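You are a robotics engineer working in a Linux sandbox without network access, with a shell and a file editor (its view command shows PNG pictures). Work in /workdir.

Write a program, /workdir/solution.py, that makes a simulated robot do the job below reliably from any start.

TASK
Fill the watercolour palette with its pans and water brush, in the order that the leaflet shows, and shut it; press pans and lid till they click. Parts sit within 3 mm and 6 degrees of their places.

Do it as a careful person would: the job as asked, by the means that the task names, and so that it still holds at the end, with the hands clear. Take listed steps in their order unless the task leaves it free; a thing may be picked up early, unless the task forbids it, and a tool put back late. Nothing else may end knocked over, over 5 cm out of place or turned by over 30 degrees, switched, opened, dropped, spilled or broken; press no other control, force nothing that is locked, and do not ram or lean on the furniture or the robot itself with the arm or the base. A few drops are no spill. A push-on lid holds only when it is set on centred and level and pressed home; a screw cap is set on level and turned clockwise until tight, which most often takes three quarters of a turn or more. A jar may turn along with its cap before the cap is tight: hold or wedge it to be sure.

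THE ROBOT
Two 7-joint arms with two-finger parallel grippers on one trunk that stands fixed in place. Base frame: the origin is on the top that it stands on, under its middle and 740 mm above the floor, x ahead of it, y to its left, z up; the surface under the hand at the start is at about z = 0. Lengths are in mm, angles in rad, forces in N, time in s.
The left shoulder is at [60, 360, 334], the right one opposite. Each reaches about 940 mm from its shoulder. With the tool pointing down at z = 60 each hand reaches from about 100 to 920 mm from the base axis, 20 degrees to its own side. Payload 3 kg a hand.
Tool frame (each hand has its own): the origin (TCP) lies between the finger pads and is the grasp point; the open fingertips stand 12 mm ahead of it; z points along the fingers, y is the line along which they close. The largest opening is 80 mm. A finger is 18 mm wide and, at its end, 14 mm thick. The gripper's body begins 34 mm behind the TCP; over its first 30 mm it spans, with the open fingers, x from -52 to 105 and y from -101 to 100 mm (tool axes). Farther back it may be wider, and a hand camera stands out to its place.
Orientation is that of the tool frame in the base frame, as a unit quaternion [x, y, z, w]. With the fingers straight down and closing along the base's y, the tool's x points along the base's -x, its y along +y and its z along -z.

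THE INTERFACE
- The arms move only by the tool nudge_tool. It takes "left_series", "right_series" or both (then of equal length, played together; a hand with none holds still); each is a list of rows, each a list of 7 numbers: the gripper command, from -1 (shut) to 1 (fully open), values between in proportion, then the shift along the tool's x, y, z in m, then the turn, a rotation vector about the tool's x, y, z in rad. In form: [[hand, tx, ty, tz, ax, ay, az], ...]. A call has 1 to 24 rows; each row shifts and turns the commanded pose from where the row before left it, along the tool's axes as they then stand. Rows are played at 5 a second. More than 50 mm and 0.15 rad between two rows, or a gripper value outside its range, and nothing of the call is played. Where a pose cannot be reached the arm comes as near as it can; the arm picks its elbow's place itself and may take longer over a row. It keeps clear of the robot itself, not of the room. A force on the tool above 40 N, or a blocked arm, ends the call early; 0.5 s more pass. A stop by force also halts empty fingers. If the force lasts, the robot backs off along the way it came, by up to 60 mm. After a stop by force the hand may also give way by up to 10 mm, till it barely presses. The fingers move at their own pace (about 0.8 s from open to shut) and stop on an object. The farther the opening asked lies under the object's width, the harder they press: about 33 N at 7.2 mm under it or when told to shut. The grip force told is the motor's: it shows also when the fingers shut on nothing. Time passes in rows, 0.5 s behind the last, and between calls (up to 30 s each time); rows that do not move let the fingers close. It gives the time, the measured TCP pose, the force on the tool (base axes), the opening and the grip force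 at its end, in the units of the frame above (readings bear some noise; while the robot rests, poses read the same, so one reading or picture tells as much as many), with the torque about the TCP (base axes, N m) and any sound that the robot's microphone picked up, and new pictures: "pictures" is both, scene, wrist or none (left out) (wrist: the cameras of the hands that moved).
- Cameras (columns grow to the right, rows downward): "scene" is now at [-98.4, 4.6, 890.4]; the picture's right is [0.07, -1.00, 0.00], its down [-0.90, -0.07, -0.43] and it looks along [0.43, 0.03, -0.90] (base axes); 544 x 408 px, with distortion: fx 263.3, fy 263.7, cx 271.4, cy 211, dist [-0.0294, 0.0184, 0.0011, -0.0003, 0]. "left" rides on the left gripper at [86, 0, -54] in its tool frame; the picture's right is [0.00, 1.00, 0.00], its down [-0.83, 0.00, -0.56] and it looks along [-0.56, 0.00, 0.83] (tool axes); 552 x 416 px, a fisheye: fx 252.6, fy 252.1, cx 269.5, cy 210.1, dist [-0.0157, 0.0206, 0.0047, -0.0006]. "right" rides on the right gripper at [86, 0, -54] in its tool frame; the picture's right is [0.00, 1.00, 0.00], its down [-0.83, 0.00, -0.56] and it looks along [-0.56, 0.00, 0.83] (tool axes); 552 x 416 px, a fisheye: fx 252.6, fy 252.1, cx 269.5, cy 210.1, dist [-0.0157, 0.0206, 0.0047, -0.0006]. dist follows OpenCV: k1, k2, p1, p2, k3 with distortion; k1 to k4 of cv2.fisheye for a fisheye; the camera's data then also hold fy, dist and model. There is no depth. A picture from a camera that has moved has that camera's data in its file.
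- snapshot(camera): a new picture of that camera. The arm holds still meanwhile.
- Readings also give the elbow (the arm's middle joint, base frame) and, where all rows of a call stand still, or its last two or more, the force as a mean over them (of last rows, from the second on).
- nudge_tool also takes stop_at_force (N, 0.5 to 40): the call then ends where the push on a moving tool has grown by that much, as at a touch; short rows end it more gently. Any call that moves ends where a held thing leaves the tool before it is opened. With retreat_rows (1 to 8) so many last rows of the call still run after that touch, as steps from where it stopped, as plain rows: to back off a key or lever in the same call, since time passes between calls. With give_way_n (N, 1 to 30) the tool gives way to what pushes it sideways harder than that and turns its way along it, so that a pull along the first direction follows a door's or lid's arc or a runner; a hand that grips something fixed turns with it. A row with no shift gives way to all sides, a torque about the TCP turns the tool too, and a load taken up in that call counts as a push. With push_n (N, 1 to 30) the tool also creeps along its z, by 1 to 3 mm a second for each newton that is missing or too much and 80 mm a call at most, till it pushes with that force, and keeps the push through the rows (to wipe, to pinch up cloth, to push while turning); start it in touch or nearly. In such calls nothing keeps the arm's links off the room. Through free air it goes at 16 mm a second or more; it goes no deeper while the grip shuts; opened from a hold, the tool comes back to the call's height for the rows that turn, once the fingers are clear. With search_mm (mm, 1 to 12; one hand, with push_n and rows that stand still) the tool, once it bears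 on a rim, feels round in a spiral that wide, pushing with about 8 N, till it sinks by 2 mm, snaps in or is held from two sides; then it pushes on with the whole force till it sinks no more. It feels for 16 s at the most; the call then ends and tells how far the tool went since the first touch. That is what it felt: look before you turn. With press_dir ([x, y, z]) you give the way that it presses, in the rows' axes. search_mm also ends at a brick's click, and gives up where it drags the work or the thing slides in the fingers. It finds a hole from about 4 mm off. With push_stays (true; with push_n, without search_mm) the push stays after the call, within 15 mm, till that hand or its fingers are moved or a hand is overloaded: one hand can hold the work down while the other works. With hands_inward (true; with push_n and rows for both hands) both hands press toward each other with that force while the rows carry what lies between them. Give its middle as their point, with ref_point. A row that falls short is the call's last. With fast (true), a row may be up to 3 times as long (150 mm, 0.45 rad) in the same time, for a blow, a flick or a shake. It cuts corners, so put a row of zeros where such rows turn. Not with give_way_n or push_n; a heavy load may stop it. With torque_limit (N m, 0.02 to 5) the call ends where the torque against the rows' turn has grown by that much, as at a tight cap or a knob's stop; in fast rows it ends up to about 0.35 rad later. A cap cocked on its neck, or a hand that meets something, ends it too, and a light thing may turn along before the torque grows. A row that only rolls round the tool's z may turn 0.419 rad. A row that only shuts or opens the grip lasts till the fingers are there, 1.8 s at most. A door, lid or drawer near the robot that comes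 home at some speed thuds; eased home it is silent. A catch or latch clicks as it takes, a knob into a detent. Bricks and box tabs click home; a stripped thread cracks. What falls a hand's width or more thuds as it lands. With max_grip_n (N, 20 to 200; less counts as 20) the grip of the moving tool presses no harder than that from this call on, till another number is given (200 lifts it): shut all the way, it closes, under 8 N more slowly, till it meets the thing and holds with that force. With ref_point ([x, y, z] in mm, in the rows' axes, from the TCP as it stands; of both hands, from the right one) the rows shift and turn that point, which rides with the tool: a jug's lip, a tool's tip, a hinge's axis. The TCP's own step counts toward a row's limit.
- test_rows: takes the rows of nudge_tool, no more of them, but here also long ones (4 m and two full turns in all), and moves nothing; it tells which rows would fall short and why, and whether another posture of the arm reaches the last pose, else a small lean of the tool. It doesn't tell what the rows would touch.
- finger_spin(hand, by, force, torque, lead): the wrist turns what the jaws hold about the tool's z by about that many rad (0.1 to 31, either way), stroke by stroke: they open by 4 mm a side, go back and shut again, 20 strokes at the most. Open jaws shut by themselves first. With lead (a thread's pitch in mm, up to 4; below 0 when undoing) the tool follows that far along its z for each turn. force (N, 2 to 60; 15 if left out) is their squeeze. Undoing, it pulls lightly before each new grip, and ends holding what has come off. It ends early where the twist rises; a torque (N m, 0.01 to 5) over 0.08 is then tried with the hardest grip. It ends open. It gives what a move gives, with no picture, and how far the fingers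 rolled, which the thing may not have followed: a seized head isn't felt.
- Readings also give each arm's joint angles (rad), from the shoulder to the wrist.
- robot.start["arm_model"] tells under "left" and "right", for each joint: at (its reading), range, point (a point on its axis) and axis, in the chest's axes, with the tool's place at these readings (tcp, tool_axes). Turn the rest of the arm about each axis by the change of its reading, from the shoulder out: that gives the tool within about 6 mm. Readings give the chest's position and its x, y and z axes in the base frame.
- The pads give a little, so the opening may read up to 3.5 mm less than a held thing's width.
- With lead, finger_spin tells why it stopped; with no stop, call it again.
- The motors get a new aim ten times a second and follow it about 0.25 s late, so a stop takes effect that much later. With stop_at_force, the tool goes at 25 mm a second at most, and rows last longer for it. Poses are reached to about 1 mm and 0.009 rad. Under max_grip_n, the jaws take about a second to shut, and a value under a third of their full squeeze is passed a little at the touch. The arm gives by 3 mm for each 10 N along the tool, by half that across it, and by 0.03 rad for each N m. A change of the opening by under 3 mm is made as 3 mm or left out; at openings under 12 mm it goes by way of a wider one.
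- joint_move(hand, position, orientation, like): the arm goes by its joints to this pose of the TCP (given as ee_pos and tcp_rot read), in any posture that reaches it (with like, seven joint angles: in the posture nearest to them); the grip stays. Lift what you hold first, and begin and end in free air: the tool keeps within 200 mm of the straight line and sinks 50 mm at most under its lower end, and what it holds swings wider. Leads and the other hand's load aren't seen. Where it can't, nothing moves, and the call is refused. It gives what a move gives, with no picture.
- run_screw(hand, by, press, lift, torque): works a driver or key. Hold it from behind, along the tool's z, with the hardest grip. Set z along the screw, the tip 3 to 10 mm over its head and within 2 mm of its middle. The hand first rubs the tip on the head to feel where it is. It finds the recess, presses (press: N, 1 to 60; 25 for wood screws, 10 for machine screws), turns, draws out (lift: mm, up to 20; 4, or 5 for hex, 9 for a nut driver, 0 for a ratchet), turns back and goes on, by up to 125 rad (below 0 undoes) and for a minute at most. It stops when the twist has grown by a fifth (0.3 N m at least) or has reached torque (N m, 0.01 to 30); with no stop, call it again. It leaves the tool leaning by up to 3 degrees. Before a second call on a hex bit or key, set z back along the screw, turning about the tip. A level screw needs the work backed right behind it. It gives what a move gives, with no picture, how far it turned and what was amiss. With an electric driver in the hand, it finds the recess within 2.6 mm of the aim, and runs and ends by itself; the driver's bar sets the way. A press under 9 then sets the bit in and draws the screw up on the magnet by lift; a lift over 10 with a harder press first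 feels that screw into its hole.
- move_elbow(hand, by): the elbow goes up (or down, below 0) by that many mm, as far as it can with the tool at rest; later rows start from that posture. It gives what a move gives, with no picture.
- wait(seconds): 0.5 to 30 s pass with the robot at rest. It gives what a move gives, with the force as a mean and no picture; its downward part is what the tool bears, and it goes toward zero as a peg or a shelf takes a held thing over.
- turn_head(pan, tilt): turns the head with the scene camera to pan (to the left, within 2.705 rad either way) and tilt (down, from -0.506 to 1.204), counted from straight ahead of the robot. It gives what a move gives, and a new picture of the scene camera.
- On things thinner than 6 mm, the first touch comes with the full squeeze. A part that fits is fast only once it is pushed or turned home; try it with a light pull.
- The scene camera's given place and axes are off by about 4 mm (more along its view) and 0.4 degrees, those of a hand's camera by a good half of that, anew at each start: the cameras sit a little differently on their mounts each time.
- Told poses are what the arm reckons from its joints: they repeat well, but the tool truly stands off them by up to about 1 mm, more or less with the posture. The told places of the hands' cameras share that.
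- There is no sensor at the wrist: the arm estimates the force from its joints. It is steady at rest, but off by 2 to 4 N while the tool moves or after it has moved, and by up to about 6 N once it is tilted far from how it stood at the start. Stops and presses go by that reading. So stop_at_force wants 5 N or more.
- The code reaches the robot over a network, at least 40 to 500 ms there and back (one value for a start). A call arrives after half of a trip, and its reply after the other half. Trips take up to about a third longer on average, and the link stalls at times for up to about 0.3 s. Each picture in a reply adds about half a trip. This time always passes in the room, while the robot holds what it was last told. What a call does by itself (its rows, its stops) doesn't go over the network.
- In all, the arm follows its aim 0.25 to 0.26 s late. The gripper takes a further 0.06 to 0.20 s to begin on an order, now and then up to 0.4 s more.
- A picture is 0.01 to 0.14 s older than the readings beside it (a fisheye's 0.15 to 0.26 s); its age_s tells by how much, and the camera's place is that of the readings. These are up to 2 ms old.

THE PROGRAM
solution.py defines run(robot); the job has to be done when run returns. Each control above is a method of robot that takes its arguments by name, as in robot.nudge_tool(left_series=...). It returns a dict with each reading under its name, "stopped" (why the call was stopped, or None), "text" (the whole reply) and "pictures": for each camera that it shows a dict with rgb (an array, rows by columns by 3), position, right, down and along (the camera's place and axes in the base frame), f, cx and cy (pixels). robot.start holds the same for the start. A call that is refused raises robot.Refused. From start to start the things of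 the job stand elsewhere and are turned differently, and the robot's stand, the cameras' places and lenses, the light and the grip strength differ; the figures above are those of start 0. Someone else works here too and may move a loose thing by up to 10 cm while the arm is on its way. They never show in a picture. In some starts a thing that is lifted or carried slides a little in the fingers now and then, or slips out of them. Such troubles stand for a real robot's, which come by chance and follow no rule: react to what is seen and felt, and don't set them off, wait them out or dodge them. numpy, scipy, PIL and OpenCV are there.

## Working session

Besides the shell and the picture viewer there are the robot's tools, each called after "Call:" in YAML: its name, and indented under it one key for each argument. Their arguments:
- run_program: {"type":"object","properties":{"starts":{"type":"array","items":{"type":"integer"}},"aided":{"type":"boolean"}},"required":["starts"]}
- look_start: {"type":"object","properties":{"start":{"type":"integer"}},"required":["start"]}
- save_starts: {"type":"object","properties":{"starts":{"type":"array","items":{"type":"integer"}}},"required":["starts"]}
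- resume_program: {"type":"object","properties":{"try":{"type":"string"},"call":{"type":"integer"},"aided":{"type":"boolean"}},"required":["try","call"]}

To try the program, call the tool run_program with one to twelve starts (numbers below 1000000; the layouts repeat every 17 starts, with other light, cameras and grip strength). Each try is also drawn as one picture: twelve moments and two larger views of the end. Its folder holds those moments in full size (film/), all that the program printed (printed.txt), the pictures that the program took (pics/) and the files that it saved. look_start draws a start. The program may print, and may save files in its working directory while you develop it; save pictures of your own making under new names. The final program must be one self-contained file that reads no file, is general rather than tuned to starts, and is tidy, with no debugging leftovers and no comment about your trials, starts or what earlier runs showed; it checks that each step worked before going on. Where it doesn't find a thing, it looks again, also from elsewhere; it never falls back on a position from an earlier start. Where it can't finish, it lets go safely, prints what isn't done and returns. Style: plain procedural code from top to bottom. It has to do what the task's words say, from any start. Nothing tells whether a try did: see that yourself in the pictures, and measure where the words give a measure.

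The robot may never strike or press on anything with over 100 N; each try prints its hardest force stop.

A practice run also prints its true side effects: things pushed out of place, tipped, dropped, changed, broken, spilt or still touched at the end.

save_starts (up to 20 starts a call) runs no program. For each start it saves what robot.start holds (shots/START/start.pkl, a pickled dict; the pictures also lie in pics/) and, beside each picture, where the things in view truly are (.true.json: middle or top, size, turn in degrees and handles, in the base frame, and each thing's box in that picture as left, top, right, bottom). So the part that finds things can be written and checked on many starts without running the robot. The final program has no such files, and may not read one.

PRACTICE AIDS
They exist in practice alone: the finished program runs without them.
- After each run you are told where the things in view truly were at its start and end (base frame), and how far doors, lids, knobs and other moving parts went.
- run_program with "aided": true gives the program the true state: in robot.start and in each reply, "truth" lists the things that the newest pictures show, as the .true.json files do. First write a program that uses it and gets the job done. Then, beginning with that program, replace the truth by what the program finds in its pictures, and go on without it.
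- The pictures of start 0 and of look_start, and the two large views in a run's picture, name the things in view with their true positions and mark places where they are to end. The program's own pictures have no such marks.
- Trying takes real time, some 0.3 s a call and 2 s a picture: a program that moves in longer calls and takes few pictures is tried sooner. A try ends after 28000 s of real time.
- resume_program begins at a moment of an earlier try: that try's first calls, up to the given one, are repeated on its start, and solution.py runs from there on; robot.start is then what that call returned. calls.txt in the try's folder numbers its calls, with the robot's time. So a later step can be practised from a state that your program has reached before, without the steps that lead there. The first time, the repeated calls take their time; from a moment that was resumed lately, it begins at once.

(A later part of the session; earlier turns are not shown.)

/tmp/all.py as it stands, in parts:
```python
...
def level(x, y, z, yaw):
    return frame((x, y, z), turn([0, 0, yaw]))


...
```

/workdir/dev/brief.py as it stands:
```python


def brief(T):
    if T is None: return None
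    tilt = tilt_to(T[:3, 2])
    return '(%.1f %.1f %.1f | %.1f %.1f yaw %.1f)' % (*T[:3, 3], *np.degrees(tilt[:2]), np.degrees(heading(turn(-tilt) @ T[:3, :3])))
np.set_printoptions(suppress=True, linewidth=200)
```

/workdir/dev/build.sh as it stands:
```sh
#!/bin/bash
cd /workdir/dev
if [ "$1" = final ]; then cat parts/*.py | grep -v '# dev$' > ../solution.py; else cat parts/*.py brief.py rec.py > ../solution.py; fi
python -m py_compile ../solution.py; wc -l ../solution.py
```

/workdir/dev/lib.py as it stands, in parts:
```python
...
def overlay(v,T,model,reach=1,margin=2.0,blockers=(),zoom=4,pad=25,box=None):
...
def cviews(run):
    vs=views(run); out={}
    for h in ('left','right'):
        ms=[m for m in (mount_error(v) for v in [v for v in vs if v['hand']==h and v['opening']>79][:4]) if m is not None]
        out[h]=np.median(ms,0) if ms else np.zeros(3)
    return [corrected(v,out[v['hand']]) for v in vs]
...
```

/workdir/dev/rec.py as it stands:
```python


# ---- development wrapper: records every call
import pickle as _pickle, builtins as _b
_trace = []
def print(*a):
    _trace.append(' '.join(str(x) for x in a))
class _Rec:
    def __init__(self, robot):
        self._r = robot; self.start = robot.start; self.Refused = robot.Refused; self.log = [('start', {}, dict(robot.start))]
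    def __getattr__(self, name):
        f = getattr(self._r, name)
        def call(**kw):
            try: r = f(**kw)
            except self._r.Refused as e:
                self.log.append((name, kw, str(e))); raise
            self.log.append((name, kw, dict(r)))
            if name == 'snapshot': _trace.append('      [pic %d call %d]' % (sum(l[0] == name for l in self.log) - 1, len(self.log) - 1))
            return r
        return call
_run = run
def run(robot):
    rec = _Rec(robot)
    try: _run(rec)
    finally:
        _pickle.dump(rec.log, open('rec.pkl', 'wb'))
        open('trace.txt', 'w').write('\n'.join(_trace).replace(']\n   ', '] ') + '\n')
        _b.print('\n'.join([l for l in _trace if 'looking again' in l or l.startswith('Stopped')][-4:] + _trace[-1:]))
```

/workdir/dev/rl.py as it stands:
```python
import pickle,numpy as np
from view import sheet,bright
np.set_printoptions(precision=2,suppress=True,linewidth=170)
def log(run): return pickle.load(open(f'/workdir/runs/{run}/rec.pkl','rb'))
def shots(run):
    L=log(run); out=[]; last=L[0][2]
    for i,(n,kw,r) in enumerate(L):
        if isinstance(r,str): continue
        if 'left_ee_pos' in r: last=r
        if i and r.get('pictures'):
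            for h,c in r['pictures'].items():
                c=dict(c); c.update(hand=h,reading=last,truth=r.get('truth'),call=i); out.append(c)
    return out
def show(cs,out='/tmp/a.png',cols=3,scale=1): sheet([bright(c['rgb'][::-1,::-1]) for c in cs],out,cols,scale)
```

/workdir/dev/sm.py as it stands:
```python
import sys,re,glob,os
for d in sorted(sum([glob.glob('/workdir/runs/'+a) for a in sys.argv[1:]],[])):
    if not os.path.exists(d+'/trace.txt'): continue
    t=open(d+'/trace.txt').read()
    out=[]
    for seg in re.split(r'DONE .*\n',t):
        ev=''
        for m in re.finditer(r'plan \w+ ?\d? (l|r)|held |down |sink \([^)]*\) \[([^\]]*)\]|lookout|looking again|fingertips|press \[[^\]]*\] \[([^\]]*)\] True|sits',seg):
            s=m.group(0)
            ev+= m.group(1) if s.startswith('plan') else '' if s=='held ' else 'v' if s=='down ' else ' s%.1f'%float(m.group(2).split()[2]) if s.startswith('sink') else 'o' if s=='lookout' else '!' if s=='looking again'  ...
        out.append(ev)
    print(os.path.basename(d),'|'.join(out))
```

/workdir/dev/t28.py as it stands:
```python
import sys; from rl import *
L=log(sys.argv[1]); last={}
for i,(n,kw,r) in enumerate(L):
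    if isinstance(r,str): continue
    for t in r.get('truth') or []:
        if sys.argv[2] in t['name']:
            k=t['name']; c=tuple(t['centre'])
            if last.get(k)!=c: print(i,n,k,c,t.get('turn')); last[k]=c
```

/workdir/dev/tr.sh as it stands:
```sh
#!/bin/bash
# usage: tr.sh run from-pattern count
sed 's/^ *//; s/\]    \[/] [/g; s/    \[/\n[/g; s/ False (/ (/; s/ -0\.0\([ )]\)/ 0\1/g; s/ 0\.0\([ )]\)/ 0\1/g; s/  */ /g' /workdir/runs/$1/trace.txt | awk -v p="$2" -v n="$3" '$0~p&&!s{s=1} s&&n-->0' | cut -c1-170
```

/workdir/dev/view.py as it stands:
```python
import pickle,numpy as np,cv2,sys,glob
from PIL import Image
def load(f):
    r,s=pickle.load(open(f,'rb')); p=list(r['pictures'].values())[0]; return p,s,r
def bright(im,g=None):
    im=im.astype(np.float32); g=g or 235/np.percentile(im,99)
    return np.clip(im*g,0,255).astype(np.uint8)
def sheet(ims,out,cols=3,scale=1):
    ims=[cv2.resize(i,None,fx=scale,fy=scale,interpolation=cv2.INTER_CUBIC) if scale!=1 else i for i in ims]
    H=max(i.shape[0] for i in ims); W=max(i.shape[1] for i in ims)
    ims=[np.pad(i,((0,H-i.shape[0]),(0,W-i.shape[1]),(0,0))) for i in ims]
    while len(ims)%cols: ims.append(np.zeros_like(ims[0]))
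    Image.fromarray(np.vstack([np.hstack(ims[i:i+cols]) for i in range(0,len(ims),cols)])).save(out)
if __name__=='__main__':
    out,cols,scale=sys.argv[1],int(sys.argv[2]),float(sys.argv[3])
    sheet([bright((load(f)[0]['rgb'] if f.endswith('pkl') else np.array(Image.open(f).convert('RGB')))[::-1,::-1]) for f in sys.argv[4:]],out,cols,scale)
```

```bash
cd /workdir/dev && ./tr.sh 026_start13 'DONE pan 2' 14; echo ....; ./tr.sh 026_start2 'DONE pan 1' 34; python - <<'E'
from rl import *
L=log('026_start13'); last=None
for i,(n,kw,r) in enumerate(L):
    if isinstance(r,str): continue
    if 90<i<135 and r.get('truth'):
        s=sorted(tuple(t['centre']) for t in r['truth'] if 'pan' in t['name'])
        if s!=last: print(i,n,s)
        last=s
E
```

```text
DONE pan 2 113.3
plan pan 3 right 1.68 [231.53 -78.65 24.94 -0.26 -0.05 1.76] 45 [218.02 167.1 30.48 -0.26 0. 1.57] [pic 17 call 103] refit pan 3 1.0 (233.7 -79.3 12.0 | 0 -0.0 yaw 10.8)
[pic 18 call 106] refit pan 3 1.0 (233.7 -79.1 12.1 | 0 -0.0 yaw 10.4)
pan 3: the fingers missed pan 3; looking again
[pic 19 call 117] [pic 20 call 121] [pic 21 call 125] refit palette 0.75 (208.3 139.2 11.2 | -0.2 -0.1 yaw 0)
refit lid 0.94 (307.8 138.6 15.1 | -0.3 -0.3 yaw 0)
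refit brush 0.75 (384.3 138.9 24.2 | 0 0.0 yaw 0.2)
refit pan 3 0 True (259.1 -12.4 12.2 | 0 0.0 yaw -165.7)
refit pan 4 0.96 (324.5 255.6 11.7 | 0 0 yaw 0.3)
refit pan 5 0.91 (315.6 -65.3 12.2 | 0 0.0 yaw 5.0)
refit pan 6 0.95 (330.4 304.3 11.7 | 0 0 yaw 167.0)
refit pan 7 1.0 (153.0 159.5 6.0 | 0 -0.0 yaw 91.4)
plan pan 3 right 2.18 [258.6 -10.46 25.1 -0.25 -0.06 1.82] 45 [218.02 167.1 30.48 -0.26 0. 1.57] [pic 22 call 131] refit pan 3 1.0 (261.0 -11.3 12.0 | 0 -0.0 yaw -165.6)
[pic 23 call 134] refit pan 3 1.0 (261.0 -11.3 12.0 | 0 0.0 yaw -165.4)
....
DONE pan 1 92.8
plan pan 2 right 9.51 [199.14 312.25 20.52 -0.02 0.33 3.25] 45 None
[pic 14 call 82] refit pan 2 0.23 False None
[pic 15 call 90] [pic 16 call 94] [pic 17 call 98] refit palette 0.62 (258.7 190.0 11.3 | 0 0.2 yaw 0.2)
refit lid 0.84 (358.8 190.2 15.4 | 0 -0.2 yaw 0.2)
refit brush 0.76 (435.4 190.8 24.3 | 0.1 0 yaw 0.4)
refit pan 2 0 False None
refit pan 3 0.95 (373.1 69.2 12.1 | 0 0.0 yaw 5.5)
refit pan 4 0.72 (472.7 310.1 9.6 | -1.0 16.6 yaw 125.7)
refit pan 5 0.92 (205.6 -15.9 10.4 | 4.6 -19.2 yaw 157.3)
refit pan 6 0.99 (396.8 322.4 12.1 | 0 0.0 yaw -109.6)
refit pan 7 0.94 (243.3 46.7 12.2 | 0 0 yaw -109.3)
lookout right [198.7 189.3 128.1 0. -0. 0. ] 199.9 True
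[pic 18 call 102] refit pan 2 0 True (197.8 312.6 10.0 | 9.5 -93.3 yaw -85.3)
plan pan 2 right 9.82 [199.15 311.86 20.04 0.09 0.19 2.9 ] 47 None
[pic 19 call 108] refit pan 2 0.26 False None
[pic 20 call 111] refit pan 2 0.26 False None
held pan 2 30.8 (0.7 10.1 -1.8 | 76.0 -7.0 yaw -74.6)
down pan 2 [319.49 -12.17 26.63 0.26 0. 1.57] [pic 21 call 122] refit pan 2 0.5 (319.2 -11.5 15.6 | -84.9 -29.8 yaw -160.6)
plan pan 2 right 6.91 [318.56 -9.63 26.05 -0.86 -0.3 1.91] 45 None
[pic 22 call 127] refit pan 2 0.89 (319.3 -9.9 15.6 | -84.7 -30.5 yaw -160.2)
[pic 23 call 130] refit pan 2 0.86 (319.4 -9.8 15.6 | -84.7 -30.5 yaw -160.2)
held pan 2 29.2 (0.0 10.8 1.6 | 142.3 0 yaw -90.0)
down pan 2 [399.5 -19.88 21.53 0.39 0. 1.57] [pic 24 call 141] refit pan 2 0 True (399.5 -15.4 12.1 | -0.1 0 yaw 179.5)
plan pan 2 right 1.26 [399.54 -13.36 25.99 -0.52 0. 1.56] 45 [268.74 242.25 31.72 -0.53 0. 1.57] [pic 25 call 147] refit pan 2 1.0 (399.6 -14.3 12.1 | 0 0.0 yaw 179.8)
[pic 26 call 150] refit pan 2 1.0 (399.5 -14.1 12.2 | 0 0 yaw -179.6)
held pan 2 29.1 True (-0.0 -1.6 14.0 | -150.2 0 yaw -90.0)
[pic 27 call 155] grip pan 2 1.0 40 (0.0 0.7 0 | -0.1 0 yaw 0)
[pic 28 call 159] grip pan 2 1.0 40 (-0.0 0.2 0 | 0 0.0 yaw 0)
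refit palette 0.8 (260.8 190.2 10.9 | -0.2 0.3 yaw 0.1)
[pic 29 call 162] grip pan 2 0.98 39 (0.0 -0.1 0 | 0 0 yaw 0)
refit palette 0.75 (260.9 190.5 11.0 | -0.2 0 yaw 0.1)
sink (0, 0, 0) [-0.253 0.03 1.479 0.004 0.002 -0.001] [2.1, 1.8, 2.9] press [268.2, 242.6, 34.1] [ 2.4 -0.1 5.2] False
press [268.2, 242.3, 33.8] [1.5 0. 7.3] False
91 nudge_tool [(155.0, 161.0, 6.0), (218.0, 191.0, 18.0), (218.0, 216.0, 18.0), (234.0, -79.0, 12.0), (318.0, -64.0, 12.0), (327.0, 257.0, 12.0), (333.0, 306.0, 12.0)]
107 nudge_tool [(155.0, 161.0, 6.0), (218.0, 191.0, 18.0), (218.0, 216.0, 18.0), (261.0, -11.0, 12.0), (318.0, -64.0, 12.0), (327.0, 257.0, 12.0), (333.0, 306.0, 12.0)]
```

```bash
cd /workdir/dev && ./build.sh && python -c "print([(s,s%17) for s in range(103,115)])"
```

```text
1535 ../solution.py
[(103, 1), (104, 2), (105, 3), (106, 4), (107, 5), (108, 6), (109, 7), (110, 8), (111, 9), (112, 10), (113, 11), (114, 12)]
```

Call:
run_program:
  starts: [103,104,105,106,107,108,109,111,112,114,117,118]
  aided: true

```text
start 103: the program ran to its end; ended at 496 s after 469 calls; force stops 0; side effects: none; picture: runs/027_start103/film.png
truly, at the start (base frame, mm): water brush middle [436.0, 240.0, 24.0], turned -180.0 degrees; watercolour pan middle [343.0, 71.0, 12.0], turned -151.0 degrees; watercolour pan middle [402.0, 483.0, 9.0], turned -64.0 degrees; watercolour pan middle [267.0, -1.0, 9.0], turned 176.0 degrees; watercolour pan middle [375.0, 426.0, 12.0], turned -139.0 degrees; watercolour pan middle [464.0, 386.0, 12.0], turned 164.0 degrees; watercolour pan middle [281.0, 434.0, 12.0], turned 51.0 degrees; watercolour pan middle [281.0, 371.0, 12.0], turned 175.0 degrees; palette lid middle [360.0, 240.0, 16.0], turned -90.0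 degrees; pocket palette leaflet middle [613.0, 212.0, 133.0], turned -91.0 degrees; small board middle [340.0, 240.0, 12.0], turned -90.0 degrees; watercolour palette middle [260.0, 240.0, 11.0], turned -90.0 degrees
truly, at the end (base frame, mm): water brush middle [243.0, 241.0, 18.0], turned 180.0 degrees; watercolour pan middle [268.0, 315.0, 18.0], turned 90.0 degrees; watercolour pan middle [268.0, 290.0, 18.0], turned -90.0 degrees; watercolour pan middle [268.0, 265.0, 18.0], turned 90.0 degrees; watercolour pan middle [267.0, 240.0, 18.0], turned 89.0 degrees; watercolour pan middle [267.0, 215.0, 18.0], turned 90.0 degrees; watercolour pan middle [267.0, 190.0, 18.0], turned -90.0 degrees; watercolour pan middle [267.0, 165.0, 18.0], turned 90.0 degrees; palette lid middle [259.0, 240.0, 19.0], turned -90.0 degrees; watercolour palette middle [259.0, 240.0, 11.0], turned -90.0 degrees; small board middle [340.0, 241.0, 12.0], turned -90.0 degrees; pocket palette leaflet middle [613.0, 212.0, 133.0], turned -91.0 degrees; yellow t-shirt middle [310.0, -198.0, 18.0], its own corners (two of the hem, then the upper outer ends) [[355.0, -134.0, 1.0], [324.0, -73.0, 2.0], [250.0, -144.0, 44.0], [391.0, -128.0, 16.0]], the middle of its top edge [319.0, -283.0, 34.0], 29% lying open
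The palette is filled and shut.

start 104: the program ran to its end; ended at 542 s after 486 calls; force stops 0; side effects: none; picture: runs/027_start104/film.png
truly, at the start (base frame, mm): water brush middle [436.0, 190.0, 24.0], turned -180.0 degrees; watercolour pan middle [363.0, -20.0, 12.0], turned -12.0 degrees; watercolour pan middle [199.0, 312.0, 10.0], turned -175.0 degrees; watercolour pan middle [374.0, 69.0, 12.0], turned 95.0 degrees; watercolour pan middle [475.0, 310.0, 10.0], turned 37.0 degrees; watercolour pan middle [206.0, -16.0, 10.0], turned 66.0 degrees; watercolour pan middle [399.0, 322.0, 12.0], turned -20.0 degrees; watercolour pan middle [244.0, 47.0, 12.0], turned -19.0 degrees; palette lid middle [360.0, 190.0, 16.0], turned -90.0 degrees; pocket palette leaflet middle [612.0, 202.0, 133.0], turned -90.0 degrees; small board middle [340.0, 190.0, 12.0], turned -90.0 degrees; watercolour palette middle [260.0, 190.0, 11.0], turned -90.0 degrees
truly, at the end (base frame, mm): water brush middle [243.0, 191.0, 18.0], turned 179.0 degrees; watercolour pan middle [268.0, 264.0, 18.0], turned -90.0 degrees; watercolour pan middle [268.0, 239.0, 18.0], turned 90.0 degrees; watercolour pan middle [268.0, 214.0, 18.0], turned 90.0 degrees; watercolour pan middle [267.0, 189.0, 18.0], turned 90.0 degrees; watercolour pan middle [267.0, 164.0, 18.0], turned 90.0 degrees; watercolour pan middle [267.0, 139.0, 18.0], turned -90.0 degrees; watercolour pan middle [267.0, 114.0, 18.0], turned -90.0 degrees; palette lid middle [259.0, 189.0, 19.0], turned -90.0 degrees; watercolour palette middle [259.0, 189.0, 11.0], turned -90.0 degrees; small board middle [340.0, 190.0, 12.0], turned -90.0 degrees; pocket palette leaflet middle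 [612.0, 202.0, 133.0], turned -90.0 degrees; yellow t-shirt middle [310.0, -248.0, 18.0], its own corners (two of the hem, then the upper outer ends) [[355.0, -184.0, 1.0], [324.0, -123.0, 2.0], [250.0, -194.0, 44.0], [391.0, -178.0, 16.0]], the middle of its top edge [319.0, -333.0, 34.0], 29% lying open
The palette is filled and shut.

start 105: the program ran to its end; ended at 503 s after 458 calls; force stops 0; side effects: none; picture: runs/027_start105/film.png
truly, at the start (base frame, mm): water brush middle [436.0, 190.0, 24.0], turned -180.0 degrees; watercolour pan middle [460.0, 25.0, 12.0], turned -108.0 degrees; watercolour pan middle [318.0, 49.0, 12.0], turned -74.0 degrees; watercolour pan middle [321.0, -52.0, 9.0], turned -6.0 degrees; watercolour pan middle [253.0, 429.0, 10.0], turned -74.0 degrees; watercolour pan middle [264.0, 0.0, 12.0], turned 58.0 degrees; watercolour pan middle [237.0, 349.0, 12.0], turned 24.0 degrees; watercolour pan middle [369.0, 379.0, 12.0], turned 41.0 degrees; palette lid middle [360.0, 190.0, 16.0], turned -90.0 degrees; pocket palette leaflet middle [619.0, 188.0, 133.0], turned -88.0 degrees; small board middle [340.0, 190.0, 12.0], turned -90.0 degrees
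truly, at the end (base frame, mm): water brush middle [244.0, 191.0, 18.0], turned -180.0 degrees; watercolour pan middle [269.0, 265.0, 18.0], turned -90.0 degrees; watercolour pan middle [269.0, 240.0, 18.0], turned -90.0 degrees; watercolour pan middle [269.0, 215.0, 18.0], turned -90.0 degrees; watercolour pan middle [269.0, 190.0, 18.0], turned 90.0 degrees; watercolour pan middle [269.0, 165.0, 18.0], turned 90.0 degrees; watercolour pan middle [269.0, 140.0, 18.0], turned -90.0 degrees; watercolour pan middle [269.0, 115.0, 18.0], turned -91.0 degrees; palette lid middle [261.0, 190.0, 19.0], turned -90.0 degrees; watercolour palette middle [261.0, 190.0, 11.0], turned -90.0 degrees; small board middle [340.0, 191.0, 12.0], turned -90.0 degrees; pocket palette leaflet middle [619.0, 188.0, 133.0], turned -88.0 degrees; yellow t-shirt middle [310.0, -248.0, 18.0], its own corners (two of the hem, then the upper outer ends) [[355.0, -184.0, 1.0], [324.0, -123.0, 2.0], [250.0, -194.0, 44.0], [391.0, -178.0, 16.0]], the middle of its top edge [319.0, -333.0, 34.0], 29% lying open
The palette is filled and shut.

start 106: the program ran to its end; ended at 500 s after 408 calls; force stops 0; side effects: none; picture: runs/027_start106/film.png
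truly, at the start (base frame, mm): water brush middle [436.0, 190.0, 24.0], turned -180.0 degrees; watercolour pan middle [412.0, -50.0, 10.0], turned 28.0 degrees; watercolour pan middle [261.0, 56.0, 12.0], turned 62.0 degrees; watercolour pan middle [420.0, 32.0, 12.0], turned 114.0 degrees; watercolour pan middle [398.0, 360.0, 12.0], turned 168.0 degrees; watercolour pan middle [226.0, -1.0, 12.0], turned -1.0 degrees; watercolour pan middle [404.0, 419.0, 12.0], turned 57.0 degrees; watercolour pan middle [476.0, 98.0, 10.0], turned 125.0 degrees; palette lid middle [360.0, 190.0, 16.0], turned -90.0 degrees; pocket palette leaflet middle [612.0, 109.0, 133.0], turned -92.0 degrees; small board middle [340.0, 190.0, 12.0], turned -90.0 degrees; watercolour palette middle [260.0, 190.0, 11.0], turned -90.0 degrees
truly, at the end (base frame, mm): water brush middle [243.0, 190.0, 18.0], turned 180.0 degrees; watercolour pan middle [268.0, 265.0, 18.0], turned 90.0 degrees; watercolour pan middle [268.0, 240.0, 18.0], turned 90.0 degrees; watercolour pan middle [268.0, 215.0, 18.0], turned 90.0 degrees; watercolour pan middle [268.0, 190.0, 18.0], turned 90.0 degrees; watercolour pan middle [268.0, 165.0, 18.0], turned -90.0 degrees; watercolour pan middle [268.0, 140.0, 18.0], turned -90.0 degrees; watercolour pan middle [268.0, 115.0, 18.0], turned 90.0 degrees; palette lid middle [260.0, 190.0, 19.0], turned -90.0 degrees; watercolour palette middle [260.0, 190.0, 11.0], turned -90.0 degrees; small board middle [340.0, 191.0, 12.0], turned -90.0 degrees; pocket palette leaflet middle [612.0, 109.0, 133.0], turned -92.0 degrees; yellow t-shirt middle [310.0, -248.0, 18.0], its own corners (two of the hem, then the upper outer ends) [[355.0, -184.0, 1.0], [324.0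, -123.0, 2.0], [250.0, -194.0, 44.0], [391.0, -178.0, 16.0]], the middle of its top edge [319.0, -333.0, 34.0], 29% lying open
The palette is filled and shut.

start 107: the program ran to its end; ended at 744 s after 567 calls; force stops 0; side effects: none; picture: runs/027_start107/film.png
truly, at the start (base frame, mm): water brush middle [436.0, 390.0, 24.0], turned -180.0 degrees; watercolour pan middle [206.0, 193.0, 10.0], turned 67.0 degrees; watercolour pan middle [203.0, 552.0, 9.0], turned 22.0 degrees; watercolour pan middle [287.0, 213.0, 12.0], turned 153.0 degrees; watercolour pan middle [449.0, 511.0, 12.0], turned 148.0 degrees; watercolour pan middle [439.0, 212.0, 12.0], turned 83.0 degrees; watercolour pan middle [462.0, 572.0, 12.0], turned -15.0 degrees; watercolour pan middle [415.0, 562.0, 12.0], turned -131.0 degrees; palette lid middle [360.0, 390.0, 16.0], turned -90.0 degrees; pocket palette leaflet middle [600.0, 310.0, 133.0], turned -93.0 degrees; small board middle [340.0, 390.0, 12.0], turned -90.0 degrees; yellow t-shirt middle [310.0, -48.0, 18.0], its own corners (two of the hem, then the upper outer ends) [[355.0, 16.0, 1.0], [324.0, 76.0, 2.0], [250.0, 6.0, 44.0], [391.0, 22.0, 16.0]], the middle of its top edge [318.0, -133.0, 34.0], 29% lying open; watercolour palette middle [260.0, 390.0, 11.0], turned -90.0 degrees
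truly, at the end (base frame, mm): water brush middle [243.0, 393.0, 18.0], turned -179.0 degrees; watercolour pan middle [267.0, 469.0, 18.0], turned -89.0 degrees; watercolour pan middle [267.0, 444.0, 18.0], turned 90.0 degrees; watercolour pan middle [267.0, 419.0, 18.0], turned -90.0 degrees; watercolour pan middle [267.0, 394.0, 18.0], turned 90.0 degrees; watercolour pan middle [267.0, 369.0, 18.0], turned 90.0 degrees; watercolour pan middle [268.0, 344.0, 18.0], turned -89.0 degrees; watercolour pan middle [268.0, 319.0, 18.0], turned 90.0 degrees; palette lid middle [259.0, 394.0, 19.0], turned -90.0 degrees; watercolour palette middle [259.0, 394.0, 11.0], turned -90.0 degrees; small board middle [340.0, 390.0, 12.0], turned -90.0 degrees; pocket palette leaflet middle [600.0, 310.0, 133.0], turned -93.0 degrees; yellow t-shirt middle [310.0, -48.0, 18.0], its own corners (two of the hem, then the upper outer ends) [[355.0, 16.0, 1.0], [324.0, 76.0, 2.0], [250.0, 6.0, 44.0], [391.0, 22.0, 16.0]], the middle of its top edge [318.0, -133.0, 34.0], 29% lying open
The palette is filled and shut.

start 108: the program ran to its end; ended at 597 s after 512 calls; force stops 0; side effects: none; picture: runs/027_start108/film.png
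truly, at the start (base frame, mm): water brush middle [436.0, 190.0, 24.0], turned -180.0 degrees; watercolour pan middle [223.0, 53.0, 12.0], turned -100.0 degrees; watercolour pan middle [457.0, 374.0, 12.0], turned -65.0 degrees; watercolour pan middle [298.0, -49.0, 9.0], turned -102.0 degrees; watercolour pan middle [294.0, 404.0, 12.0], turned 100.0 degrees; watercolour pan middle [389.0, 339.0, 12.0], turned 156.0 degrees; watercolour pan middle [454.0, 316.0, 12.0], turned -127.0 degrees; watercolour pan middle [199.0, 376.0, 10.0], turned 174.0 degrees; palette lid middle [360.0, 190.0, 16.0], turned -90.0 degrees; pocket palette leaflet middle [610.0, 152.0, 133.0], turned -86.0 degrees; small board middle [340.0, 190.0, 12.0], turned -90.0 degrees; watercolour palette middle [260.0, 190.0, 11.0], turned -90.0 degrees
truly, at the end (base frame, mm): water brush middle [243.0, 191.0, 18.0], turned 180.0 degrees; watercolour pan middle [268.0, 264.0, 18.0], turned -90.0 degrees; watercolour pan middle [268.0, 239.0, 18.0], turned -90.0 degrees; watercolour pan middle [268.0, 214.0, 18.0], turned -90.0 degrees; watercolour pan middle [268.0, 189.0, 18.0], turned 90.0 degrees; watercolour pan middle [268.0, 164.0, 18.0], turned 90.0 degrees; watercolour pan middle [268.0, 139.0, 18.0], turned 90.0 degrees; watercolour pan middle [268.0, 114.0, 18.0], turned 89.0 degrees; palette lid middle [260.0, 189.0, 19.0], turned -90.0 degrees; watercolour palette middle [260.0, 189.0, 11.0], turned -90.0 degrees; small board middle [340.0, 190.0, 12.0], turned -90.0 degrees; pocket palette leaflet middle [610.0, 152.0, 133.0], turned -86.0 degrees; yellow t-shirt middle [310.0, -248.0, 18.0], its own corners (two of the hem, then the upper outer ends) [[355.0, -184.0,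 1.0], [324.0, -124.0, 2.0], [250.0, -194.0, 44.0], [391.0, -178.0, 16.0]], the middle of its top edge [318.0, -333.0, 34.0], 29% lying open
The palette is filled and shut.

start 109: the program ran to its end; ended at 809 s after 698 calls; force stops 0; side effects: none; picture: runs/027_start109/film.png
truly, at the start (base frame, mm): water brush middle [436.0, 290.0, 24.0], turned -180.0 degrees; watercolour pan middle [420.0, 135.0, 12.0], turned 166.0 degrees; watercolour pan middle [326.0, 479.0, 12.0], turned -156.0 degrees; watercolour pan middle [454.0, 53.0, 10.0], turned -24.0 degrees; watercolour pan middle [209.0, 433.0, 10.0], turned -176.0 degrees; watercolour pan middle [224.0, 113.0, 12.0], turned -62.0 degrees; watercolour pan middle [358.0, 531.0, 10.0], turned 170.0 degrees; watercolour pan middle [347.0, 116.0, 12.0], turned -39.0 degrees; palette lid middle [360.0, 290.0, 16.0], turned -90.0 degrees; pocket palette leaflet middle [612.0, 232.0, 133.0], turned -87.0 degrees; small board middle [340.0, 290.0, 12.0], turned -90.0 degrees; watercolour palette middle [260.0, 290.0, 11.0], turned -90.0 degrees; yellow t-shirt middle [310.0, -148.0, 18.0], its own corners (two of the hem, then the upper outer ends) [[355.0, -84.0, 1.0], [324.0, -24.0, 2.0], [250.0, -94.0, 44.0], [391.0, -78.0, 16.0]], the middle of its top edge [318.0, -233.0, 34.0], 29% lying open
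truly, at the end (base frame, mm): water brush middle [243.0, 289.0, 18.0], turned -180.0 degrees; watercolour pan middle [268.0, 364.0, 18.0], turned 90.0 degrees; watercolour pan middle [267.0, 339.0, 18.0], turned 90.0 degrees; watercolour pan middle [267.0, 314.0, 18.0], turned 90.0 degrees; watercolour pan middle [267.0, 289.0, 18.0], turned 90.0 degrees; watercolour pan middle [267.0, 264.0, 18.0], turned -90.0 degrees; watercolour pan middle [267.0, 239.0, 18.0], turned 90.0 degrees; watercolour pan middle [267.0, 214.0, 18.0], turned -90.0 degrees; palette lid middle [259.0, 289.0, 19.0], turned -90.0 degrees; watercolour palette middle [259.0, 289.0, 11.0], turned -90.0 degrees; small board middle [340.0, 291.0, 12.0], turned -90.0 degrees; pocket palette leaflet middle [612.0, 232.0, 133.0], turned -87.0 degrees; yellow t-shirt middle [310.0, -148.0, 18.0], its own corners (two of the hem, then the upper outer ends) [[355.0, -84.0, 1.0], [324.0, -24.0, 2.0], [250.0, -94.0, 44.0], [391.0, -78.0, 16.0]], the middle of its top edge [318.0, -233.0, 34.0], 29% lying open
pan 2: stopped in row 1 (left hand): the force on the tool changed by as much as was asked; the commanded pose now lies on the row's line, as far along as the tool got; looking again
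pan 6: pan 6 did not sink into its well; looking again
The palette is filled and shut.

start 111: the program ran to its end; ended at 604 s after 541 calls; force stops 0; side effects: none; picture: runs/027_start111/film.png
truly, at the start (base frame, mm): water brush middle [436.0, 240.0, 24.0], turned -180.0 degrees; watercolour pan middle [220.0, 41.0, 12.0], turned -45.0 degrees; watercolour pan middle [463.0, 382.0, 12.0], turned 113.0 degrees; watercolour pan middle [281.0, 80.0, 12.0], turned 143.0 degrees; watercolour pan middle [349.0, 466.0, 12.0], turned -176.0 degrees; watercolour pan middle [460.0, 105.0, 12.0], turned 86.0 degrees; watercolour pan middle [346.0, 389.0, 12.0], turned 37.0 degrees; watercolour pan middle [379.0, 103.0, 12.0], turned 68.0 degrees; palette lid middle [360.0, 240.0, 16.0], turned -90.0 degrees; pocket palette leaflet middle [620.0, 181.0, 133.0], turned -87.0 degrees; small board middle [340.0, 240.0, 12.0], turned -90.0 degrees
truly, at the end (base frame, mm): water brush middle [244.0, 242.0, 18.0], turned -180.0 degrees; watercolour pan middle [268.0, 315.0, 18.0], turned -90.0 degrees; watercolour pan middle [268.0, 290.0, 18.0], turned 90.0 degrees; watercolour pan middle [268.0, 265.0, 18.0], turned 90.0 degrees; watercolour pan middle [268.0, 240.0, 18.0], turned 89.0 degrees; watercolour pan middle [268.0, 215.0, 18.0], turned 90.0 degrees; watercolour pan middle [268.0, 190.0, 18.0], turned -90.0 degrees; watercolour pan middle [268.0, 165.0, 18.0], turned 90.0 degrees; palette lid middle [260.0, 240.0, 19.0], turned -90.0 degrees; watercolour palette middle [260.0, 240.0, 11.0], turned -90.0 degrees; small board middle [340.0, 241.0, 12.0], turned -90.0 degrees; pocket palette leaflet middle [620.0, 181.0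, 133.0], turned -87.0 degrees; yellow t-shirt middle [310.0, -198.0, 18.0], its own corners (two of the hem, then the upper outer ends) [[355.0, -134.0, 1.0], [324.0, -73.0, 2.0], [250.0, -144.0, 44.0], [391.0, -128.0, 16.0]], the middle of its top edge [319.0, -283.0, 34.0], 29% lying open
pan 1: it slipped out of the fingers; looking again
The palette is filled and shut.

start 112: the program ran to its end; ended at 1000 s after 707 calls; force stops 0; side effects: none; picture: runs/027_start112/film.png
truly, at the start (base frame, mm): water brush middle [436.0, 390.0, 24.0], turned -180.0 degrees; watercolour pan middle [439.0, 190.0, 12.0], turned 55.0 degrees; watercolour pan middle [472.0, 400.0, 10.0], turned 4.0 degrees; watercolour pan middle [455.0, 275.0, 12.0], turned -80.0 degrees; watercolour pan middle [476.0, 513.0, 9.0], turned 101.0 degrees; watercolour pan middle [203.0, 523.0, 9.0], turned -162.0 degrees; watercolour pan middle [223.0, 576.0, 12.0], turned -29.0 degrees; watercolour pan middle [442.0, 589.0, 12.0], turned 29.0 degrees; palette lid middle [360.0, 390.0, 16.0], turned -90.0 degrees; small board middle [340.0, 390.0, 12.0], turned -90.0 degrees; watercolour palette middle [260.0, 390.0, 11.0], turned -90.0 degrees; pocket palette leaflet middle [614.0, 348.0, 133.0], turned -88.0 degrees; yellow t-shirt middle [310.0, -48.0, 18.0], its own corners (two of the hem, then the upper outer ends) [[355.0, 16.0, 1.0], [324.0, 77.0, 2.0], [250.0, 6.0, 44.0], [391.0, 22.0, 16.0]], the middle of its top edge [319.0, -133.0, 34.0], 29% lying open
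truly, at the end (base frame, mm): water brush middle [244.0, 387.0, 19.0], turned -8.0 degrees; watercolour pan middle [269.0, 466.0, 18.0], turned -90.0 degrees; watercolour pan middle [269.0, 441.0, 18.0], turned -90.0 degrees; watercolour pan middle [269.0, 416.0, 18.0], turned -90.0 degrees; watercolour pan middle [269.0, 391.0, 18.0], turned 90.0 degrees; watercolour pan middle [269.0, 366.0, 18.0], turned 89.0 degrees; watercolour pan middle [269.0, 341.0, 18.0], turned -90.0 degrees; watercolour pan middle [269.0, 316.0, 18.0], turned -90.0 degrees; palette lid middle [360.0, 390.0, 16.0], turned -90.0 degrees; watercolour palette middle [261.0, 391.0, 11.0], turned -90.0 degrees; small board middle [340.0, 390.0, 12.0], turned -90.0 degrees; pocket palette leaflet middle [614.0, 348.0, 133.0], turned -88.0 degrees
brush: there is no way to take brush; looking again
brush: there is no way to take brush; looking again
brush: there is no way to take brush; looking again
Stopped: brush could not be brought home
Not done: brush, lid

start 114: the program ran to its end; ended at 604 s after 460 calls; force stops 0; side effects: none; picture: runs/027_start114/film.png
truly, at the start (base frame, mm): water brush middle [436.0, 190.0, 24.0], turned -180.0 degrees; watercolour pan middle [321.0, 21.0, 12.0], turned -32.0 degrees; watercolour pan middle [426.0, 329.0, 12.0], turned -131.0 degrees; watercolour pan middle [373.0, 40.0, 12.0], turned -96.0 degrees; watercolour pan middle [309.0, 423.0, 11.0], turned -164.0 degrees; watercolour pan middle [382.0, 337.0, 12.0], turned 178.0 degrees; watercolour pan middle [269.0, 347.0, 12.0], turned 81.0 degrees; watercolour pan middle [242.0, 419.0, 12.0], turned -35.0 degrees; palette lid middle [360.0, 190.0,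 16.0], turned -90.0 degrees; pocket palette leaflet middle [620.0, 108.0, 133.0], turned -92.0 degrees; small board middle [340.0, 190.0, 12.0], turned -90.0 degrees
truly, at the end (base frame, mm): water brush middle [243.0, 190.0, 18.0], turned 180.0 degrees; watercolour pan middle [268.0, 265.0, 18.0], turned -90.0 degrees; watercolour pan middle [268.0, 240.0, 18.0], turned 90.0 degrees; watercolour pan middle [268.0, 215.0, 18.0], turned -90.0 degrees; watercolour pan middle [268.0, 190.0, 18.0], turned 89.0 degrees; watercolour pan middle [268.0, 165.0, 18.0], turned 90.0 degrees; watercolour pan middle [268.0, 140.0, 18.0], turned -90.0 degrees; watercolour pan middle [268.0, 115.0, 18.0], turned 89.0 degrees; palette lid middle [260.0, 190.0, 19.0], turned -90.0 degrees; watercolour palette middle [260.0, 190.0, 11.0], turned -90.0 degrees; small board middle [340.0, 191.0, 12.0], turned -90.0 degrees; pocket palette leaflet middle [620.0, 108.0, 133.0], turned -92.0 degrees; yellow t-shirt middle [310.0, -248.0, 18.0], its own corners (two of the hem, then the upper outer ends) [[355.0, -184.0, 1.0], [324.0, -124.0, 2.0], [250.0, -194.0, 44.0], [391.0, -178.0, 16.0]], the middle of its top edge [318.0, -333.0, 34.0], 29% lying open
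pan 2: pan 2 did not sink into its well; looking again
The palette is filled and shut.

start 117: the program ran to its end; ended at 543 s after 472 calls; force stops 0; side effects: none; picture: runs/027_start117/film.png
truly, at the start (base frame, mm): water brush middle [436.0, 190.0, 24.0], turned -180.0 degrees; watercolour pan middle [283.0, 57.0, 12.0], turned 113.0 degrees; watercolour pan middle [386.0, 372.0, 12.0], turned -78.0 degrees; watercolour pan middle [295.0, -51.0, 9.0], turned -132.0 degrees; watercolour pan middle [445.0, 309.0, 12.0], turned -107.0 degrees; watercolour pan middle [476.0, 45.0, 9.0], turned -97.0 degrees; watercolour pan middle [283.0, 336.0, 12.0], turned 99.0 degrees; watercolour pan middle [445.0, 363.0, 12.0], turned -73.0 degrees; palette lid middle [360.0, 190.0, 16.0], turned -90.0 degrees; pocket palette leaflet middle [604.0, 219.0, 133.0], turned -90.0 degrees; small board middle [340.0, 190.0, 12.0], turned -90.0 degrees; watercolour palette middle [260.0, 190.0, 11.0], turned -90.0 degrees
truly, at the end (base frame, mm): water brush middle [244.0, 191.0, 18.0], turned -180.0 degrees; watercolour pan middle [269.0, 265.0, 18.0], turned 90.0 degrees; watercolour pan middle [269.0, 240.0, 18.0], turned -90.0 degrees; watercolour pan middle [269.0, 215.0, 18.0], turned -90.0 degrees; watercolour pan middle [269.0, 190.0, 18.0], turned -89.0 degrees; watercolour pan middle [269.0, 165.0, 18.0], turned -90.0 degrees; watercolour pan middle [269.0, 140.0, 18.0], turned 90.0 degrees; watercolour pan middle [269.0, 115.0, 18.0], turned -90.0 degrees; palette lid middle [261.0, 190.0, 19.0], turned -90.0 degrees; watercolour palette middle [261.0, 190.0, 11.0], turned -90.0 degrees; small board middle [340.0, 191.0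, 12.0], turned -90.0 degrees; pocket palette leaflet middle [604.0, 219.0, 133.0], turned -90.0 degrees; yellow t-shirt middle [310.0, -248.0, 18.0], its own corners (two of the hem, then the upper outer ends) [[355.0, -184.0, 1.0], [324.0, -123.0, 2.0], [250.0, -194.0, 44.0], [391.0, -178.0, 16.0]], the middle of its top edge [319.0, -333.0, 34.0], 29% lying open
The palette is filled and shut.

start 118: the program ran to its end; ended at 600 s after 493 calls; force stops 0; side effects: none; picture: runs/027_start118/film.png
truly, at the start (base frame, mm): water brush middle [436.0, 290.0, 24.0], turned -180.0 degrees; watercolour pan middle [362.0, 52.0, 10.0], turned 126.0 degrees; watercolour pan middle [287.0, 473.0, 12.0], turned -92.0 degrees; watercolour pan middle [219.0, 68.0, 12.0], turned -60.0 degrees; watercolour pan middle [368.0, 487.0, 12.0], turned 160.0 degrees; watercolour pan middle [264.0, 162.0, 12.0], turned 21.0 degrees; watercolour pan middle [204.0, 507.0, 9.0], turned 145.0 degrees; watercolour pan middle [394.0, 422.0, 12.0], turned -88.0 degrees; palette lid middle [360.0, 290.0, 16.0], turned -90.0 degrees; pocket palette leaflet middle [602.0, 276.0, 133.0], turned -96.0 degrees; small board middle [340.0, 290.0, 12.0], turned -90.0 degrees; watercolour palette middle [260.0, 290.0, 11.0], turned -90.0 degrees
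truly, at the end (base frame, mm): water brush middle [243.0, 292.0, 18.0], turned 180.0 degrees; watercolour pan middle [268.0, 365.0, 18.0], turned 91.0 degrees; watercolour pan middle [268.0, 340.0, 18.0], turned 90.0 degrees; watercolour pan middle [268.0, 315.0, 18.0], turned -90.0 degrees; watercolour pan middle [268.0, 290.0, 18.0], turned 90.0 degrees; watercolour pan middle [268.0, 265.0, 18.0], turned -89.0 degrees; watercolour pan middle [268.0, 240.0, 18.0], turned 90.0 degrees; watercolour pan middle [268.0, 215.0, 18.0], turned -90.0 degrees; palette lid middle [260.0, 290.0, 19.0], turned -90.0 degrees; watercolour palette middle [260.0, 290.0, 11.0], turned -90.0 degrees; small board middle [340.0, 291.0, 12.0], turned -90.0 degrees; pocket palette leaflet middle [602.0, 276.0, 133.0], turned -96.0 degrees; yellow t-shirt middle [310.0, -148.0, 18.0], its own corners (two of the hem, then the upper outer ends) [[355.0, -84.0, 1.0], [324.0, -23.0, 2.0], [250.0, -94.0, 44.0], [391.0, -78.0, 16.0]], the middle of its top edge [319.0, -233.0, 34.0], 29% lying open
The palette is filled and shut.
```

```bash
cd /workdir/dev; python sm.py '027*'; echo; ./tr.sh 027_start112 'DONE pan 7' 42; python t28.py 027_start112 brush
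```

```text
027_start103 r s2.1 c20|lvr s2.1 c14|rvr s1.1 c22|r s1.2 c21|lvr s1.4 c17|l s1.3 c13|rvr s1.2 c22|r|r c11|
027_start104 oor s1.5 c20|rorvrvr s0.9 c20|rr s0.9 c16|rvr s1.4 c18|rvr s1.3 c20|r s0.9 c15|r s1.1 c13|r|r c13|
027_start105 rr s1.5 c15|r s1.1 c19|rvr s1.4 c15|rlvr s1.4 c17|r s1.5 c16|rvr s1.2 c17|r s1.5 c12|r|r c5|
027_start106 orvr s1.6 c21|r s1.8 c18|r s1.4 c17|r s1.3 c18|r s1.5 c15|r s1.3 c19|rvr s1.1 c16|r|r c11|
027_start107 rvl s1.3 c14|lllvl s1.6 c11|l s1.9 c16|llvrrvr s1.3 c17|rvr s1.5 c20|lvr s1.6 c15|lvr s1.7 c23|r|r c15|
027_start108 oor s2.0 c16|lvr s1.4 c16|rvr s1.0 c17|rvr s1.2 c15|r s1.2 c17|r s0.6 c16|rorvrvr s1.2 c17|r|r c6|
027_start109 ooooor s1.1 c16|lv!vvoorooooooooor s1.2 c17|rvr s1.3 c16|lvr s1.4 c15|r s1.1 c16|lvr s1.2 c16r s4.2 s3.1 s3.8!vr s1.3 c19|r s1.2 c15|r|r c10|
027_start111 r!rrvr s1.6 c17|lvrvr s1.8 c18|r s3.7 s3.9 s6.5 s1.6 c14|lvr s1.4 c17|rvr s1.2 c18|r s1.8 c14|r s5.3 s1.8 c16|r|r c9|
027_start112 ol s1.0 c13|lvl s1.0 c16|lvl s1.4 c9|llvr s0.8 c12|llvr s1.6 c17|lvr s1.3 c17|lvr s1.4 c18|r!!!!!!!!!!!!!!!!!
027_start114 r s2.1 c20|r s6.3!vr s1.5 c16|r s1.3 c17|lllvr s1.8 c17|r s1.2 c14|r s1.5 c18|r s1.4 c21|r|r c10|
027_start117 r s1.4 c19|rvr s1.8 c17|rvr s1.6 c19|rvr s1.4 c18|rvr s1.3 c17|r s1.5 c19|lvr s1.2 c14|r|r c12|
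027_start118 rvr s1.4 c16|rvr s2.1 c19|r s1.5 c20|lvr s1.8 c16|r s1.4 c14|lvr s1.6 c21|l s1.5 c15F c14|r|r c9|

DONE pan 7 542.3
plan brush right 2.66 [437. 330.97 33.55 0.13 0. 1.57] 30 [247.7 331.96 43.77 0.14 0.3 1.55] [pic 69 call 451] refit brush 0.87 (436.7 389.5 23.6 | 0 0.0 yaw 0)
[pic 70 call 454] refit brush 0.82 (436.7 389.7 23.6 | -0.1 0 yaw -0.1)
held brush 10.9 True (-0.0 -57.7 9.4 | -172.6 0 yaw 90.0)
[pic 71 call 459] grip brush 0.7 74 (0.2 3.1 0 | 1.3 0 yaw -0.3)
[pic 72 call 463] grip brush 0.63 67 (0.0 0.8 -0.2 | 0 0 yaw 0)
refit palette 0.69 (262.2 391.1 9.7 | 0.1 0.1 yaw -0.3)
[pic 73 call 466] grip brush 0.66 71 (-0.1 0.4 -0.1 | 0.1 0 yaw -0.1)
refit palette 0.7 (262.1 391.3 9.4 | 0.1 0 yaw -0.2)
[pic 74 call 469] grip brush 0.61 65 (-0.2 -0.5 -2.4 | -4.3 0 yaw 0.5)
refit palette 0.69 (262.0 391.6 9.8 | 0 0.0 yaw -0.2)
[pic 75 call 476] refit palette 0.64 (261.6 389.4 10.9 | -0.2 0.3 yaw -0.2)
refit brush 0.84 (244.8 386.2 18.7 | 0.1 0 yaw 0.2)
brush: there is no way to take brush; looking again
[pic 76 call 485] [pic 77 call 489] refit palette 0.62 (260.9 390.1 11.7 | -0.1 0.1 yaw -0.1)
refit lid 0.83 (359.6 389.2 15.3 | 0.2 -0.2 yaw -0.2)
refit brush 0 True (244.1 386.5 20.2 | 0.2 0 yaw 0.9)
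brush: there is no way to take brush; looking again
[pic 78 call 498] [pic 79 call 502] refit palette 0.65 (261.1 390.6 10.8 | 0.1 0.1 yaw 0)
refit lid 0.83 (360.1 389.6 15.0 | 0.2 -0.2 yaw -0.3)
refit brush 0 True (244.3 387.0 19.4 | 0.2 0 yaw 0.9)
[pic 80 call 506] refit palette 0.65 (261.6 389.5 11.1 | -0.2 0.4 yaw -0.2)
refit brush 0.84 (244.9 386.1 19.3 | 0 -0.0 yaw 0.3)
brush: there is no way to take brush; looking again
[pic 81 call 515] [pic 82 call 519] refit palette 0.62 (260.9 390.6 11.0 | 0.1 0.1 yaw -0.1)
refit lid 0.83 (359.8 389.5 14.9 | 0.1 -0.1 yaw -0.3)
refit brush 0 True (243.8 386.2 23.6 | 0 -0.0 yaw 1.0)
brush: there is no way to take brush; looking again
[pic 83 call 528] [pic 84 call 532] refit palette 0.64 (260.9 390.4 11.0 | 0.1 0 yaw -0.1)
refit lid 0.75 (359.4 389.4 15.0 | 0.2 -0.2 yaw -0.1)
refit brush 0 True (244.0 386.8 19.4 | 0.2 0 yaw 0.9)
[pic 85 call 536] refit palette 0.66 (261.7 389.4 10.8 | -0.1 0.3 yaw -0.2)
refit brush 0.84 (245.0 385.5 19.6 | -0.1 0 yaw 0.2)
brush: there is no way to take brush; looking again
[pic 86 call 545] [pic 87 call 549] refit palette 0.64 (261.0 390.2 11.2 | 0 0.1 yaw -0.1)
refit lid 0.86 (359.7 389.1 15.2 | 0.1 -0.2 yaw -0.3)
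refit brush 0 True (244.0 386.4 20.0 | 0 -0.0 yaw 0.8)
brush: there is no way to take brush; looking again
[pic 88 call 558] [pic 89 call 562] refit palette 0.62 (261.0 390.2 11.3 | 0 0.1 yaw -0.1)
refit lid 0.85 (359.9 389.1 15.2 | 0.2 -0.1 yaw -0.2)
refit brush 0 True (243.7 385.7 23.2 | -0.1 0 yaw 0.8)
brush: there is no way to take brush; looking again
0 start water brush (436.0, 390.0, 24.0) None
456 nudge_tool water brush (436.0, 391.0, 24.0) None
457 nudge_tool water brush (436.0, 391.0, 47.0) None
461 nudge_tool water brush (244.0, 390.0, 49.0) None
464 nudge_tool water brush (244.0, 386.0, 46.0) None
467 nudge_tool water brush (244.0, 385.0, 35.0) None
468 wait water brush (245.0, 385.0, 36.0) None
470 nudge_tool water brush (246.0, 386.0, 38.0) None
471 nudge_tool water brush (244.0, 387.0, 19.0) None
```

```bash
cd /workdir/dev && cat > t31.py <<'E'
from lib import *
import sys
ims=[]
for run,i in (('027_start112',70),('027_start112',71),('027_start112',73),('027_start112',75)):
    v=cviews(run)[i]; b=[t for t in v['truth'] if 'brush' in t['name']][0]; print(b)
    T=level(*b['centre'],0)
    ims.append(cv2.resize(np.ascontiguousarray(overlay(v,T,brush_edges,reach=3,margin=0.0,zoom=3,pad=2000)),(828,624),interpolation=cv2.INTER_AREA))
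Image.fromarray(np.vstack([np.hstack(ims[:2]),np.hstack(ims[2:])])).save('/tmp/o.png')
E
python t31.py
```

```text
{'name': 'water brush', 'centre': [436.0, 390.0, 24.0], 'size': [12.0, 12.0, 166.0], 'yaw': -180.0, 'tilt': 90, 'foot_top_z': [17.0, 31.0]}
{'name': 'water brush', 'centre': [436.0, 391.0, 47.0], 'size': [12.0, 12.0, 166.0], 'yaw': 179.0, 'tilt': 90, 'foot_top_z': [40.0, 54.0]}
{'name': 'water brush', 'centre': [244.0, 386.0, 46.0], 'size': [12.0, 12.0, 166.0], 'yaw': -177.0, 'tilt': 89, 'foot_top_z': [36.0, 56.0]}
{'name': 'water brush', 'centre': [244.0, 387.0, 19.0], 'size': [12.0, 12.0, 166.0], 'yaw': -8.0, 'tilt': 89, 'foot_top_z': [11.0, 27.0]}
```

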